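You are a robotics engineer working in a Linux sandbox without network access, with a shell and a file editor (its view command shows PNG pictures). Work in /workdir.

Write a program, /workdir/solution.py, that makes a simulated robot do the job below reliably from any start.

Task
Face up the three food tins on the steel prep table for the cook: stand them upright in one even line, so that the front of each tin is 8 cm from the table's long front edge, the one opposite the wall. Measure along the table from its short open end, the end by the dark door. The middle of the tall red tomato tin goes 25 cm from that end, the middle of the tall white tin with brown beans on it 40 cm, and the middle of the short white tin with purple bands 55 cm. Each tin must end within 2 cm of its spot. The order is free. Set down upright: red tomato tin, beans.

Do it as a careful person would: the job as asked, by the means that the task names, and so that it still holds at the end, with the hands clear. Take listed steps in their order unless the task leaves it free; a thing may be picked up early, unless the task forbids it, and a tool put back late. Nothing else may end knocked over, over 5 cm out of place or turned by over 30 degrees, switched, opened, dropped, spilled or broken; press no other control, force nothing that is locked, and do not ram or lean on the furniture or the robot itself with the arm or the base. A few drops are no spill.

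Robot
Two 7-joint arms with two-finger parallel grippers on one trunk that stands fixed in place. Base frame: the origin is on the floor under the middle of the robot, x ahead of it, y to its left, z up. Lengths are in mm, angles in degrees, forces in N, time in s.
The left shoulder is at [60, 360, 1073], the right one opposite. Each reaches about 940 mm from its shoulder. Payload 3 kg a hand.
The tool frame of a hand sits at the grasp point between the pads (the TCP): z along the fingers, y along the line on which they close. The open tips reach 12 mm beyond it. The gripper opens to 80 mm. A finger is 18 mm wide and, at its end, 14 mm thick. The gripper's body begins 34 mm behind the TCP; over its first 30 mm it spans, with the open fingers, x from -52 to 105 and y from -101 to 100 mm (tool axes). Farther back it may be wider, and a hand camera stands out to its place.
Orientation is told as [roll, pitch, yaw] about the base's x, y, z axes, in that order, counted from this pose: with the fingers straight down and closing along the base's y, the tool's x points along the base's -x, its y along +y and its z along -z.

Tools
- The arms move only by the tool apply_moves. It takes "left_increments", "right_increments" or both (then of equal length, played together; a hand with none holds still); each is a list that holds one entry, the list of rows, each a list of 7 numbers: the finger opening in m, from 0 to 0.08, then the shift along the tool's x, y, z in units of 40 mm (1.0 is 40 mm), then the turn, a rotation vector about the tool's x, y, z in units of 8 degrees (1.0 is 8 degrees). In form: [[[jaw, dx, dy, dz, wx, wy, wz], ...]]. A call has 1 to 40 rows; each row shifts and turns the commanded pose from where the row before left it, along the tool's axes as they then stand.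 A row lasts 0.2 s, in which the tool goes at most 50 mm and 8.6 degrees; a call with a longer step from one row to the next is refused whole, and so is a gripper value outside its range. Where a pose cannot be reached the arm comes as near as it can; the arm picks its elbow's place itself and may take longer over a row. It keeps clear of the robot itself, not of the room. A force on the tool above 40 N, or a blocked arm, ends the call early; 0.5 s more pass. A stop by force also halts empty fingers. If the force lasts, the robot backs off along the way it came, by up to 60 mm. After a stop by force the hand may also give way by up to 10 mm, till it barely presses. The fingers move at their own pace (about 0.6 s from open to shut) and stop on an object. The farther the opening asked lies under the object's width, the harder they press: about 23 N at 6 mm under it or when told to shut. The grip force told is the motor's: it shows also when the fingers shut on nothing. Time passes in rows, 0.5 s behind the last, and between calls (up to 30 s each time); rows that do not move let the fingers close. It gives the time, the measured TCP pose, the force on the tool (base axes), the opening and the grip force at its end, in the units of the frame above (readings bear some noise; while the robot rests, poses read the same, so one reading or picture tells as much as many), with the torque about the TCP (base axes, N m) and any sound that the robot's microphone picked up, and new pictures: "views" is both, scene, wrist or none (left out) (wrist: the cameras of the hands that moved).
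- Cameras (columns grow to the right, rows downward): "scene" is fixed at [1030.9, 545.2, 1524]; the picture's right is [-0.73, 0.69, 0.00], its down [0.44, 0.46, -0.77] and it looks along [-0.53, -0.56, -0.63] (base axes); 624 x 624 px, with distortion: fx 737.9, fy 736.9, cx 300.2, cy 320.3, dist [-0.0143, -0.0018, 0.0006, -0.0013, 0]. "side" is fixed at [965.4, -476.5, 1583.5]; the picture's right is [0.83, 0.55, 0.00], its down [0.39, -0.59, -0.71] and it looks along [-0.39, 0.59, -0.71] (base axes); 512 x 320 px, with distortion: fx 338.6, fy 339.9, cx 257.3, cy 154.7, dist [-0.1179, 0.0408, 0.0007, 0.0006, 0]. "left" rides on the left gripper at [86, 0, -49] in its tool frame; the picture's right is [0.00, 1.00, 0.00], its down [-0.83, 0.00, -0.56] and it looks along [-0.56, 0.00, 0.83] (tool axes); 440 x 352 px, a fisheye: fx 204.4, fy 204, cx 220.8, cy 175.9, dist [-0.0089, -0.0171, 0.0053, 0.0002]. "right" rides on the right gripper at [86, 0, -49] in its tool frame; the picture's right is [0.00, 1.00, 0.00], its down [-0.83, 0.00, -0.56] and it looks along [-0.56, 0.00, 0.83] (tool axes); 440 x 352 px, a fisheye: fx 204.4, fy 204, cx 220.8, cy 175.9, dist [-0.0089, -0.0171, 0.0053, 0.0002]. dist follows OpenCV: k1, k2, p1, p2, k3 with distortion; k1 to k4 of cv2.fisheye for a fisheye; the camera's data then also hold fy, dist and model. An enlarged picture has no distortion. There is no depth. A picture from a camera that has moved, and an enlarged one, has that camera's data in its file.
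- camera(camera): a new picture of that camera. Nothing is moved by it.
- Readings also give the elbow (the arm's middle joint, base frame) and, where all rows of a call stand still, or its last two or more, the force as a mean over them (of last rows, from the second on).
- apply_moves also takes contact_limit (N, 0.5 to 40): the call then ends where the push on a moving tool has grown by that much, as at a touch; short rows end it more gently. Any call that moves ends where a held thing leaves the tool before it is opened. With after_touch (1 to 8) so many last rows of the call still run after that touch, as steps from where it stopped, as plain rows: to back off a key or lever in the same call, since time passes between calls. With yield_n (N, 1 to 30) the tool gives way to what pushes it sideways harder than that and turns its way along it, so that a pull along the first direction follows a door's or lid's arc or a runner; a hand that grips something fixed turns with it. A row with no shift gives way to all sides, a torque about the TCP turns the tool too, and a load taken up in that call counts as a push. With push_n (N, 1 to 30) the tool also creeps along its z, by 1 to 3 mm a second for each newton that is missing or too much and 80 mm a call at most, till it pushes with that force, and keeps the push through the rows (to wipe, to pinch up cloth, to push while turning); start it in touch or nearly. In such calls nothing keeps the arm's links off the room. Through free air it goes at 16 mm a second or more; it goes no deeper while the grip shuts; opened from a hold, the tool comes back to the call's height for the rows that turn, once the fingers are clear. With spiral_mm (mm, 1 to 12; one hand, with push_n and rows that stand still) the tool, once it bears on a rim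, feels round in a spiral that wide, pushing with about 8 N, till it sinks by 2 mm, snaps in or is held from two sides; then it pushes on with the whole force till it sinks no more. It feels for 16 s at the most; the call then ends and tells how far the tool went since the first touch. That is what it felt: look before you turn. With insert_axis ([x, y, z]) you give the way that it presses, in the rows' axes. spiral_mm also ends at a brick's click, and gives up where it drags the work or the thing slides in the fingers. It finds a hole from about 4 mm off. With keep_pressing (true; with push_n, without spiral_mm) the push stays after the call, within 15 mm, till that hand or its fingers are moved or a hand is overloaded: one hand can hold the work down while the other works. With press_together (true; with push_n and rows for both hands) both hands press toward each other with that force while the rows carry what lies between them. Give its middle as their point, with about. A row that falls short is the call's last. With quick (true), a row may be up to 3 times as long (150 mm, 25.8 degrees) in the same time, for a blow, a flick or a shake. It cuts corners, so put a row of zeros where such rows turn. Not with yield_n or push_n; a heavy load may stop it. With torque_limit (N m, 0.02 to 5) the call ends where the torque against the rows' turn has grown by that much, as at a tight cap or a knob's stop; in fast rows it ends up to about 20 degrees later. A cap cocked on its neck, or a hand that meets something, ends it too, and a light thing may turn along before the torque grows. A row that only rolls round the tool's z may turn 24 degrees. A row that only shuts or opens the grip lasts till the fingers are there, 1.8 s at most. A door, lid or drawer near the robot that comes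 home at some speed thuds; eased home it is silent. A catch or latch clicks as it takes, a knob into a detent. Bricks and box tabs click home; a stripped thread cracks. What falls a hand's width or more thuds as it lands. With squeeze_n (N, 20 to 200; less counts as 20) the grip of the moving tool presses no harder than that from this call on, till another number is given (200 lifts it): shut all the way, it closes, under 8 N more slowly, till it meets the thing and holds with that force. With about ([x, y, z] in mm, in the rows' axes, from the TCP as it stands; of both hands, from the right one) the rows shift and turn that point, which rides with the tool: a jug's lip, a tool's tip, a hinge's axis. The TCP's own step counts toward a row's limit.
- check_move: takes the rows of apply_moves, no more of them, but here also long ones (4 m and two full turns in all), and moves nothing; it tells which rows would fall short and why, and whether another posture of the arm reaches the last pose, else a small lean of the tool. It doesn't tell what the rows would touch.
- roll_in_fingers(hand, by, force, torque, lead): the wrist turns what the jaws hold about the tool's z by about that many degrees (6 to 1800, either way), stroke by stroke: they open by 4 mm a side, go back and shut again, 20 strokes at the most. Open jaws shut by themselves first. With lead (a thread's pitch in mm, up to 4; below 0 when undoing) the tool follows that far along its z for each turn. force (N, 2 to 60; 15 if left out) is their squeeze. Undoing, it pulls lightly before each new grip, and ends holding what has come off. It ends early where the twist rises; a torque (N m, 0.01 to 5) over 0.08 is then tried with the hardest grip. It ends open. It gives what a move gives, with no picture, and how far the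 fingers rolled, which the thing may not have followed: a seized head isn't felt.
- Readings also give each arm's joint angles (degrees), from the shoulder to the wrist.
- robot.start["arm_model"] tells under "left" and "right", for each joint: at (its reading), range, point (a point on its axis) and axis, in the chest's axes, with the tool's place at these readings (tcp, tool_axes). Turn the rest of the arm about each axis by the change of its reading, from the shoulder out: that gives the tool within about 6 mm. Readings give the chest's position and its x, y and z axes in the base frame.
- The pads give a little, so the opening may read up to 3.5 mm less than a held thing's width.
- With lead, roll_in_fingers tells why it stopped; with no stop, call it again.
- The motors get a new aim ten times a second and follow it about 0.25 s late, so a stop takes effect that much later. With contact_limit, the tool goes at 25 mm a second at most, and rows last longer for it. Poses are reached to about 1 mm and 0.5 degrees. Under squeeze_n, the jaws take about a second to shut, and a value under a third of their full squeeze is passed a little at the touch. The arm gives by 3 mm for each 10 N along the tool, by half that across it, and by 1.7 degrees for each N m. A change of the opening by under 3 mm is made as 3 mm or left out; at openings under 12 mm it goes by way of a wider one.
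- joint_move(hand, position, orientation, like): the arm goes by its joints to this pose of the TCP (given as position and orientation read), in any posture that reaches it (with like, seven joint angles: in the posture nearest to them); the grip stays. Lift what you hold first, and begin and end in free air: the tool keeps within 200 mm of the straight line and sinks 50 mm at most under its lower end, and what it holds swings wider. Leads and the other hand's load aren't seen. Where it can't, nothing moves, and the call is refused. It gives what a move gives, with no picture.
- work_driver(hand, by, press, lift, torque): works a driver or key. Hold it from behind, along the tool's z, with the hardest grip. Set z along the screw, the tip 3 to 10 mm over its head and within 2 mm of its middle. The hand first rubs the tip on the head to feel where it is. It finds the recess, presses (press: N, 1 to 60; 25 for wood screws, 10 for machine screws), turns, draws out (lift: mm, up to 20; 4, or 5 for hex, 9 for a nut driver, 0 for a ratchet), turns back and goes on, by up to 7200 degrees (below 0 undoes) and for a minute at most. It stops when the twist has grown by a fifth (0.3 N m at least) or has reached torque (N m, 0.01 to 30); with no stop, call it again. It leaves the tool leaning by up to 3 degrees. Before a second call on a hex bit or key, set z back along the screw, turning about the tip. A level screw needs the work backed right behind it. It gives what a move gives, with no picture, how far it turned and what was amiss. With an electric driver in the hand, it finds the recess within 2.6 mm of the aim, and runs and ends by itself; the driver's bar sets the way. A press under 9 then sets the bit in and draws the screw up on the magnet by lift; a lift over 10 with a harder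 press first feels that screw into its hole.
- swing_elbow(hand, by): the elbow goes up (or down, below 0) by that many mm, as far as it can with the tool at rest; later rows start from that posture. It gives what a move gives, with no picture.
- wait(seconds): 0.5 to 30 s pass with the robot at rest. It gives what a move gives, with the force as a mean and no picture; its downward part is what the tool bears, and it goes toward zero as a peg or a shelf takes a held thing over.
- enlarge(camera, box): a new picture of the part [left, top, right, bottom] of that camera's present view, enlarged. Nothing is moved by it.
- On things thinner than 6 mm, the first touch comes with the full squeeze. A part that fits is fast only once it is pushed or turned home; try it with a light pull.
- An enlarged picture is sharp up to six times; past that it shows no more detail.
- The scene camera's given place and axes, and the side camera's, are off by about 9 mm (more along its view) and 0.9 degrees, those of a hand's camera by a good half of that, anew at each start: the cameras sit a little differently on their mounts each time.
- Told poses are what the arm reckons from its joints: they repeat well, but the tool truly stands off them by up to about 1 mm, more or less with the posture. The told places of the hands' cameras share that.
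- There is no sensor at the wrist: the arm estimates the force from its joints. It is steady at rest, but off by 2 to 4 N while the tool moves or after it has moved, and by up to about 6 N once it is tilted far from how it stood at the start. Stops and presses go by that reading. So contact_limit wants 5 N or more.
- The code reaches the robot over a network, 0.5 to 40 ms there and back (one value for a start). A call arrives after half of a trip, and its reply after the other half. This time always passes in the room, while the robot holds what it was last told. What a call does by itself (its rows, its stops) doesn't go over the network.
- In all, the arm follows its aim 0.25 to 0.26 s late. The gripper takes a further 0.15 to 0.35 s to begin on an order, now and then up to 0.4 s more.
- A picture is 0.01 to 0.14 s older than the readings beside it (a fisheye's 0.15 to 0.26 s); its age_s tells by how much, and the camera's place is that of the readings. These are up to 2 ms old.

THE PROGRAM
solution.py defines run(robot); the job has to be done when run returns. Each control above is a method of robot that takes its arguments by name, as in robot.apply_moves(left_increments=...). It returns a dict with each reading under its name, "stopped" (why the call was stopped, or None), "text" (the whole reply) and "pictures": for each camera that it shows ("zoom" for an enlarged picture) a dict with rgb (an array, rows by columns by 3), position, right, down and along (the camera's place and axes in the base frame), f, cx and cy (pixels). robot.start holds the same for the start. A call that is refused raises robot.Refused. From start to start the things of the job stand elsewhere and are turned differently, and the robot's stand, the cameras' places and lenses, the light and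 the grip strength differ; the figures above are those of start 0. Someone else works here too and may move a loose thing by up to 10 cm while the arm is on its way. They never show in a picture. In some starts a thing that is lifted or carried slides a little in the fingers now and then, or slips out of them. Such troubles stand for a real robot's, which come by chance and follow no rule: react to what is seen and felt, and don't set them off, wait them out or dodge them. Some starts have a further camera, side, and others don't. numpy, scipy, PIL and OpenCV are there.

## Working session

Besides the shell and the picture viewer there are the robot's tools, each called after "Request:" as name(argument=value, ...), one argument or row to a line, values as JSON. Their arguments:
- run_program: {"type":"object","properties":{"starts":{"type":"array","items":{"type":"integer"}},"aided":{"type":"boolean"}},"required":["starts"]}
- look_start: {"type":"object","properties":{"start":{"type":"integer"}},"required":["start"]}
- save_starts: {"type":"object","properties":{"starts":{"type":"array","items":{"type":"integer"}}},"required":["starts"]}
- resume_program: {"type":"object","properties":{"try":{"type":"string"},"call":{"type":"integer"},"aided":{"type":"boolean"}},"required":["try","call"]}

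Start 0 reads:
t: 0.0
left_position: [500.2, 317.7, 1117.8]
left_orientation: [0.0, 0.0, 0.0]
left_force: [0.0, 0.0, 0.0]
left_wrist_torque: [0.0, 0.0, 0.0]
left_opening: 79.9
left_finger_force: 0.0
left_joint angles: [2.1, -20.2, 3.0, 133.1, 1.1, 67.1, 4.6]
left_elbow: [28.1, 356.8, 1398.0]
right_position: [541.5, -209.4, 1138.2]
right_orientation: [0.0, -0.1, 0.0]
right_force: [0.0, 0.0, 0.0]
right_wrist_torque: [0.0, 0.0, 0.0]
right_opening: 79.9
right_finger_force: 0.1
right_joint angles: [11.7, -9.9, 5.3, 119.8, 0.9, 70.0, 16.6]
right_elbow: [84.0, -347.0, 1398.0]
chest position: [-0.1, -0.1, 1072.9]
chest axes: [[1.0, 0.0, 0.0], [0.0, 1.0, 0.0], [0.0, 0.0, 1.0]]
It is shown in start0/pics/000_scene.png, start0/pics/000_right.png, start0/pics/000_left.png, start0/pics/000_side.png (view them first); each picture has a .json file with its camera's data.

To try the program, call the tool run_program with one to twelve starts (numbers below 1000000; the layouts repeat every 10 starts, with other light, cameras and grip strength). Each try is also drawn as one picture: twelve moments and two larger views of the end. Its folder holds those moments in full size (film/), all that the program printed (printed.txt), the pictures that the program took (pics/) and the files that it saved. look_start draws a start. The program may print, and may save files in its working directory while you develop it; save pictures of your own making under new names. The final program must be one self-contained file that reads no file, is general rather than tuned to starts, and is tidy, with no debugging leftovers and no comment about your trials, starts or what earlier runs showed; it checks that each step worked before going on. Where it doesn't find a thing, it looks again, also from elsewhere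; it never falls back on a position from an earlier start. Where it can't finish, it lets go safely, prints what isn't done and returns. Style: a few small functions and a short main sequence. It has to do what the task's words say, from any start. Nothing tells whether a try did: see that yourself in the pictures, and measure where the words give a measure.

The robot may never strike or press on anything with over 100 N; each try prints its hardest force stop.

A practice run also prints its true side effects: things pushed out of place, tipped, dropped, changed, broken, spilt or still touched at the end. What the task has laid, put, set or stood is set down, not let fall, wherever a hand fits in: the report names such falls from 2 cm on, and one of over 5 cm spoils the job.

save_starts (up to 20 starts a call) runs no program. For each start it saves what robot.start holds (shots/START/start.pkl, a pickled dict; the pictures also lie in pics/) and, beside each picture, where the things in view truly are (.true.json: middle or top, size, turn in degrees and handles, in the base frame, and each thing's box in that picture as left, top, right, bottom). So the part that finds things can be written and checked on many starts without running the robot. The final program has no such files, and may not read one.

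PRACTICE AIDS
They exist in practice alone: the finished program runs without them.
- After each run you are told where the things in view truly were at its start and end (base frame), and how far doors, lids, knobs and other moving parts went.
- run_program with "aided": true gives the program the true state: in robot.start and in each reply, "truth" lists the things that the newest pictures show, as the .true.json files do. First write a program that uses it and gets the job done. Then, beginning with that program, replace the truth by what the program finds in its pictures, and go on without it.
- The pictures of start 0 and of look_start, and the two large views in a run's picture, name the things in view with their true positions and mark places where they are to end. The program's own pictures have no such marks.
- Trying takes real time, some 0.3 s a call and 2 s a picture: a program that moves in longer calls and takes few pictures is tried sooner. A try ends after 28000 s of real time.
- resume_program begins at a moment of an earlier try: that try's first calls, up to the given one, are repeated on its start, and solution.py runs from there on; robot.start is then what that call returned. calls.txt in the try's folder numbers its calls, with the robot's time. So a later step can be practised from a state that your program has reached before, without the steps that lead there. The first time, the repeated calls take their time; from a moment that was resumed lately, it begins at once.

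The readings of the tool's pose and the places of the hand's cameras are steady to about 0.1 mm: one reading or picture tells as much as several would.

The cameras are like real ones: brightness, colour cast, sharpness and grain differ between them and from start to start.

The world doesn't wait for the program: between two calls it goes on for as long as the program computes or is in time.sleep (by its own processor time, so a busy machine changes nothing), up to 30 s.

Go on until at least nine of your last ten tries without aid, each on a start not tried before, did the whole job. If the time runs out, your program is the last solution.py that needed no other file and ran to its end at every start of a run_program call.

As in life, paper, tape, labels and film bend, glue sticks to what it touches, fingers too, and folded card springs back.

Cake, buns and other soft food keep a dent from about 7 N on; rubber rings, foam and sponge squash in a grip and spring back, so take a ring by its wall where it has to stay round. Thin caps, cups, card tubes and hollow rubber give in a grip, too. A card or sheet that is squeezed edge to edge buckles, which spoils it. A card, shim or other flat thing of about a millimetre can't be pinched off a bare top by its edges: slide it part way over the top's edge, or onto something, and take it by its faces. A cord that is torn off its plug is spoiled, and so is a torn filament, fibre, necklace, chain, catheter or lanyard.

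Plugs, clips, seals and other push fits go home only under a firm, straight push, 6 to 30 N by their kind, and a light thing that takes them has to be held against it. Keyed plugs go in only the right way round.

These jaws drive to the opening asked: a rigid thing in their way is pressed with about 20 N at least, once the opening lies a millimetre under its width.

```bash
cd /workdir; ls -laR . | head -60; cat start0/pics/*.json; nproc; python3 -c "import cv2, scipy, numpy; print(cv2.__version__, scipy.__version__, numpy.__version__)"
```

```text
.:
total 16
drwxr-xr-x  4 agent agent 4096 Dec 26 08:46 .
drwxr-xr-x 22 root  root  4096 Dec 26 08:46 ..
drwxr-xr-x  2 agent agent 4096 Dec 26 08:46 pics
drwxr-xr-x  3 agent agent 4096 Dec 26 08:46 start0

./pics:
total 8
drwxr-xr-x 2 agent agent 4096 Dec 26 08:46 .
drwxr-xr-x 4 agent agent 4096 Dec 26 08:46 ..

./start0:
total 12
drwxr-xr-x 3 agent agent 4096 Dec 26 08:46 .
drwxr-xr-x 4 agent agent 4096 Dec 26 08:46 ..
drwxr-xr-x 2 agent agent 4096 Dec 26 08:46 pics

./start0/pics:
total 1316
drwxr-xr-x 2 agent agent   4096 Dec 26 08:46 .
drwxr-xr-x 3 agent agent   4096 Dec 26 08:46 ..
-rw-r--r-- 1 agent agent    270 Jan  1  1970 000_left.json
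-rw-r--r-- 1 agent agent 205733 Jan  1  1970 000_left.png
-rw-r--r-- 1 agent agent    272 Jan  1  1970 000_right.json
-rw-r--r-- 1 agent agent 232086 Jan  1  1970 000_right.png
-rw-r--r-- 1 agent agent    275 Jan  1  1970 000_scene.json
-rw-r--r-- 1 agent agent 621053 Jan  1  1970 000_scene.png
-rw-r--r-- 1 agent agent    273 Jan  1  1970 000_side.json
-rw-r--r-- 1 agent agent 254740 Jan  1  1970 000_side.png
{"position": [413.6, 316.1, 1166.6], "right": [-0.0005, 1.0, 0.0004], "down": [0.8275, 0.0002, 0.5614], "along": [0.5614, 0.0006, -0.8275], "f": 204.4, "cx": 220.8, "cy": 175.9, "fy": 204.0, "dist": [-0.0089, -0.0171, 0.0053, 0.0002], "model": "fisheye", "age_s": 0.167}{"position": [454.7, -209.8, 1187.7], "right": [0.0002, 1.0, 0.0001], "down": [0.8262, -0.0002, 0.5634], "along": [0.5634, -0.0001, -0.8262], "f": 204.4, "cx": 220.8, "cy": 175.9, "fy": 204.0, "dist": [-0.0089, -0.0171, 0.0053, 0.0002], "model": "fisheye", "age_s": 0.172}{"position": [1030.9, 545.2, 1524.0], "right": [-0.7255, 0.6882, 0.0], "down": [0.4354, 0.459, -0.7744], "along": [-0.533, -0.5619, -0.6326], "f": 737.9, "cx": 300.2, "cy": 320.3, "fy": 736.9, "dist": [-0.0143, -0.0018, 0.0006, -0.0013, 0], "model": "radial", "age_s": 0.106}{"position": [965.4, -476.5, 1583.5], "right": [0.8331, 0.5531, 0.0], "down": [0.392, -0.5905, -0.7054], "along": [-0.3902, 0.5877, -0.7088], "f": 338.6, "cx": 257.3, "cy": 154.7, "fy": 339.9, "dist": [-0.1179, 0.0408, 0.0007, 0.0006, 0], "model": "radial", "age_s": 0.096}2
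4.12.0 1.16.1 2.3.5
```

View /workdir/start0/pics/000_scene.png

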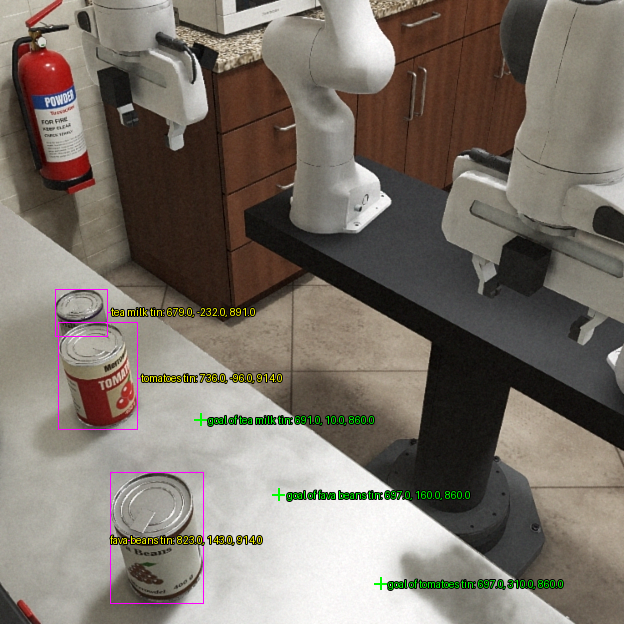

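View /workdir/start0/pics/000_right.png

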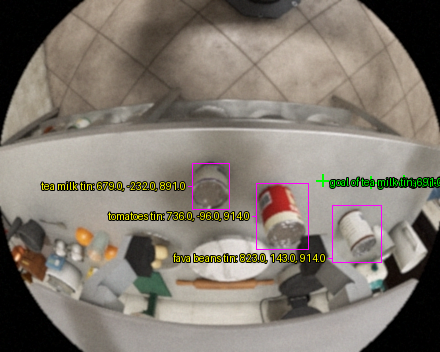

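View /workdir/start0/pics/000_left.png

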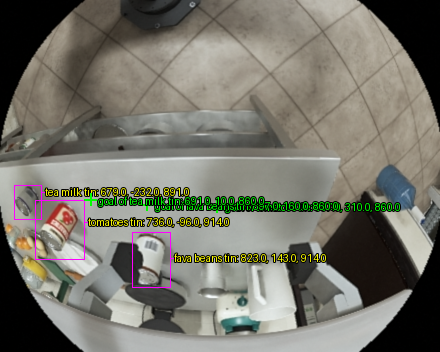

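View /workdir/start0/pics/000_side.png

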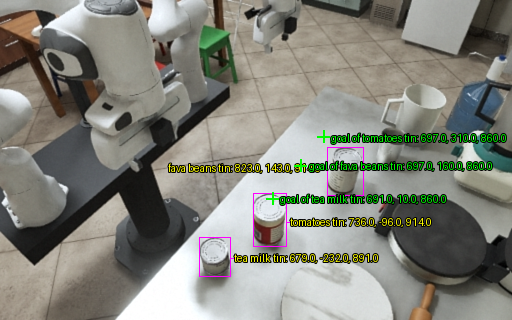

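Request:
save_starts(
  starts=[0,1,2,3,4,5,6,7,8,9,10,11,12,13,14,15,16,17,18,19],
)

```text
shots/0: start.pkl, pics/000_scene.true.json, pics/000_right.true.json, pics/000_left.true.json, pics/000_side.true.json
shots/1: start.pkl, pics/000_scene.true.json, pics/000_right.true.json, pics/000_left.true.json, pics/000_side.true.json
shots/2: start.pkl, pics/000_scene.true.json, pics/000_right.true.json, pics/000_left.true.json, pics/000_side.true.json
shots/3: start.pkl, pics/000_scene.true.json, pics/000_right.true.json, pics/000_left.true.json, pics/000_side.true.json
shots/4: start.pkl, pics/000_scene.true.json, pics/000_right.true.json, pics/000_left.true.json, pics/000_side.true.json
shots/5: start.pkl, pics/000_scene.true.json, pics/000_right.true.json, pics/000_left.true.json, pics/000_side.true.json
shots/6: start.pkl, pics/000_scene.true.json, pics/000_right.true.json, pics/000_left.true.json, pics/000_side.true.json
shots/7: start.pkl, pics/000_scene.true.json, pics/000_right.true.json, pics/000_left.true.json, pics/000_side.true.json
shots/8: start.pkl, pics/000_scene.true.json, pics/000_right.true.json, pics/000_left.true.json, pics/000_side.true.json
shots/9: start.pkl, pics/000_scene.true.json, pics/000_right.true.json, pics/000_left.true.json, pics/000_side.true.json
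shots/10: start.pkl, pics/000_scene.true.json, pics/000_right.true.json, pics/000_left.true.json, pics/000_side.true.json
shots/11: start.pkl, pics/000_scene.true.json, pics/000_right.true.json, pics/000_left.true.json, pics/000_side.true.json
shots/12: start.pkl, pics/000_scene.true.json, pics/000_right.true.json, pics/000_left.true.json, pics/000_side.true.json
shots/13: start.pkl, pics/000_scene.true.json, pics/000_right.true.json, pics/000_left.true.json, pics/000_side.true.json
shots/14: start.pkl, pics/000_scene.true.json, pics/000_right.true.json, pics/000_left.true.json, pics/000_side.true.json
shots/15: start.pkl, pics/000_scene.true.json, pics/000_right.true.json, pics/000_left.true.json, pics/000_side.true.json
shots/16: start.pkl, pics/000_scene.true.json, pics/000_right.true.json, pics/000_left.true.json, pics/000_side.true.json
shots/17: start.pkl, pics/000_scene.true.json, pics/000_right.true.json, pics/000_left.true.json, pics/000_side.true.json
shots/18: start.pkl, pics/000_scene.true.json, pics/000_right.true.json, pics/000_left.true.json, pics/000_side.true.json
shots/19: start.pkl, pics/000_scene.true.json, pics/000_right.true.json, pics/000_left.true.json, pics/000_side.true.json
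```

```bash
cd /workdir; ls -R shots/0 shots/1; cat shots/0/pics/000_scene.true.json; echo; cat shots/0/pics/000_left.true.json; echo; python3 -c "
import pickle
d=pickle.load(open('shots/0/start.pkl','rb'))
for k,v in d.items():
    if k=='pictures':
        for c,p in v.items(): print(c,{a:(b if a!='rgb' else b.shape) for a,b in p.items()})
    else: print(k,repr(v))
"
```

```text
shots/0:
pics
start.pkl

shots/0/pics:
000_left.json
000_left.png
000_left.true.json
000_right.json
000_right.png
000_right.true.json
000_scene.json
000_scene.png
000_scene.true.json
000_side.json
000_side.png
000_side.true.json

shots/1:
pics
start.pkl

shots/1/pics:
000_left.json
000_left.png
000_left.true.json
000_right.json
000_right.png
000_right.true.json
000_scene.json
000_scene.png
000_scene.true.json
000_side.json
000_side.png
000_side.true.json
{"time_s": 0.0, "things": [{"name": "tomatoes tin", "centre": [736.0, -96.0, 914.0], "size": [74.0, 74.0, 108.0], "yaw": -155.0, "tilt": 0, "foot_top_z": [860.0, 968.0], "box": [58, 322, 137, 429]}, {"name": "front of the prep table", "top": [705.0, -300.0, 860.0], "size": [1400.0, 230.0], "yaw": -90.0}, {"name": "fava beans tin", "centre": [823.0, 143.0, 914.0], "size": [74.0, 74.0, 108.0], "yaw": 115.0, "tilt": 0, "foot_top_z": [860.0, 968.0], "box": [110, 472, 203, 603]}, {"name": "tea milk tin", "centre": [679.0, -232.0, 891.0], "size": [62.0, 62.0, 62.0], "yaw": 93.0, "tilt": 0, "foot_top_z": [860.0, 922.0], "box": [55, 289, 107, 336]}]}
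{"time_s": 0.0, "things": [{"name": "tomatoes tin", "centre": [736.0, -96.0, 914.0], "size": [74.0, 74.0, 108.0], "yaw": -155.0, "tilt": 0, "foot_top_z": [860.0, 968.0], "box": [35, 200, 84, 259]}, {"name": "front of the prep table", "top": [705.0, -300.0, 860.0], "size": [1400.0, 230.0], "yaw": -90.0}, {"name": "fava beans tin", "centre": [823.0, 143.0, 914.0], "size": [74.0, 74.0, 108.0], "yaw": 115.0, "tilt": 0, "foot_top_z": [860.0, 968.0], "box": [132, 232, 170, 287]}, {"name": "tea milk tin", "centre": [679.0, -232.0, 891.0], "size": [62.0, 62.0, 62.0], "yaw": 93.0, "tilt": 0, "foot_top_z": [860.0, 922.0], "box": [14, 185, 41, 219]}]}
stopped None
text 't: 0.0\nleft_position: [500.2, 317.7, 1117.8]\nleft_orientation: [0.0, 0.0, 0.0]\nleft_force: [0.0, 0.0, 0.0]\nleft_wrist_torque: [0.0, 0.0, 0.0]\nleft_opening: 79.9\nleft_finger_force: 0.0\nleft_joint angles: [2.1, -20.2, 3.0, 133.1, 1.1, 67.1, 4.6]\nleft_elbow: [28.1, 356.8, 1398.0]\nright_position: [541.5, -209.4, 1138.2]\nright_orientation: [0.0, -0.1, 0.0]\nright_force: [0.0, 0.0, 0.0]\nright_wrist_torque: [0.0, 0.0, 0.0]\nright_opening: 79.9\nright_finger_force: 0.1\nright_joint angles: [11.7, -9.9, 5.3, 119.8, 0.9, 70.0, 16.6]\nright_elbow: [84.0, -347.0, 1398.0]\nchest position: [-0.1, -0.1, 1072.9]\nchest axes: [[1.0, 0.0, 0.0], [0.0, 1.0, 0.0], [0.0, 0.0, 1.0]]'
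t 0.0
left_position [500.2, 317.7, 1117.8]
left_orientation [0.0, 0.0, 0.0]
left_force [0.0, 0.0, 0.0]
left_wrist_torque [0.0, 0.0, 0.0]
left_opening 79.9
left_finger_force 0.0
left_joint angles [2.1, -20.2, 3.0, 133.1, 1.1, 67.1, 4.6]
left_elbow [28.1, 356.8, 1398.0]
right_position [541.5, -209.4, 1138.2]
right_orientation [0.0, -0.1, 0.0]
right_force [0.0, 0.0, 0.0]
right_wrist_torque [0.0, 0.0, 0.0]
right_opening 79.9
right_finger_force 0.1
right_joint angles [11.7, -9.9, 5.3, 119.8, 0.9, 70.0, 16.6]
right_elbow [84.0, -347.0, 1398.0]
chest position [-0.1, -0.1, 1072.9]
chest axes [[1.0, 0.0, 0.0], [0.0, 1.0, 0.0], [0.0, 0.0, 1.0]]
scene {'position': array([1030.9,  545.2, 1524. ]), 'right': array([-0.7255,  0.6882,  0.    ]), 'down': array([ 0.4354,  0.459 , -0.7744]), 'along': array([-0.533 , -0.5619, -0.6326]), 'f': 737.9, 'cx': 300.2, 'cy': 320.3, 'fy': 736.9, 'dist': array([-0.0143, -0.0018,  0.0006, -0.0013,  0.    ]), 'model': 'radial', 'age_s': 0.106, 'rgb': (624, 624, 3)}
right {'position': array([ 454.7, -209.8, 1187.7]), 'right': array([2.e-04, 1.e+00, 1.e-04]), 'down': array([ 8.262e-01, -2.000e-04,  5.634e-01]), 'along': array([ 5.634e-01, -1.000e-04, -8.262e-01]), 'f': 204.4, 'cx': 220.8, 'cy': 175.9, 'fy': 204.0, 'dist': array([-0.0089, -0.0171,  0.0053,  0.0002]), 'model': 'fisheye', 'age_s': 0.172, 'rgb': (352, 440, 3)}
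left {'position': array([ 413.6,  316.1, 1166.6]), 'right': array([-5.e-04,  1.e+00,  4.e-04]), 'down': array([8.275e-01, 2.000e-04, 5.614e-01]), 'along': array([ 5.614e-01,  6.000e-04, -8.275e-01]), 'f': 204.4, 'cx': 220.8, 'cy': 175.9, 'fy': 204.0, 'dist': array([-0.0089, -0.0171,  0.0053,  0.0002]), 'model': 'fisheye', 'age_s': 0.167, 'rgb': (352, 440, 3)}
side {'position': array([ 965.4, -476.5, 1583.5]), 'right': array([0.8331, 0.5531, 0.    ]), 'down': array([ 0.392 , -0.5905, -0.7054]), 'along': array([-0.3902,  0.5877, -0.7088]), 'f': 338.6, 'cx': 257.3, 'cy': 154.7, 'fy': 339.9, 'dist': array([-0.1179,  0.0408,  0.0007,  0.0006,  0.    ]), 'model': 'radial', 'age_s': 0.096, 'rgb': (320, 512, 3)}
arm_model {'left': {'at': [2.15, -20.22, 3.03, 133.1, 1.12, 67.12, 4.57], 'range': [[-164.0, 164.0], [-99.0, 99.0], [-164.0, 164.0], [6.0, 174.0], [-164.0, 164.0], [-33.0, 179.0], [-209.0, 119.0]], 'point': [[60.0, 360.0, 0.0], [60.0, 360.0, 0.0], [-49.2, 364.1, 296.5], [27.9, 356.8, 325.0], [412.4, 324.6, 251.6], [412.4, 324.6, 251.6], [500.1, 317.7, 144.6]], 'axis': [[0.0, 0.0, -1.0], [0.0374, 0.9993, 0.0], [0.3454, -0.0129, -0.9384], [0.0869, 0.9961, 0.0183], [-0.9183, 0.073, 0.3891], [0.0793, 0.9969, 0.0002], [0.0003, -0.0003, 1.0]], 'slides': [False, False, False, False, False, False, False], 'tcp': [500.1, 317.7, 44.6], 'tool_axes': [[-1.0, -0.0004, 0.0003], [-0.0004, 1.0, 0.0003], [-0.0003, 0.0003, -1.0]]}, 'right': {'at': [11.69, -9.91, 5.33, 119.82, 0.93, 69.96, 16.64], 'range': [[-164.0, 164.0], [-99.0, 99.0], [-164.0, 164.0], [6.0, 174.0], [-164.0, 164.0], [-33.0, 179.0], [-209.0, 119.0]], 'point': [[60.0, -360.0, 0.0], [60.0, -360.0, 0.0], [6.8, -371.0, 311.3], [84.5, -347.1, 325.4], [456.9, -234.5, 271.9], [456.9, -234.5, 271.9], [541.4, -209.4, 165.1]], 'axis':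 [[0.0, 0.0, 1.0], [-0.2027, 0.9792, 0.0], [-0.1685, -0.0349, 0.9851], [-0.2914, 0.9565, -0.016], [0.9008, 0.2687, -0.3412], [-0.2861, 0.9582, -0.0007], [0.0018, -0.0002, -1.0]], 'slides': [False, False, False, False, False, False, False], 'tcp': [541.6, -209.4, 65.1], 'tool_axes': [[-1.0, 0.0002, -0.0018], [0.0002, 1.0, -0.0002], [0.0018, -0.0002, -1.0]]}}
```

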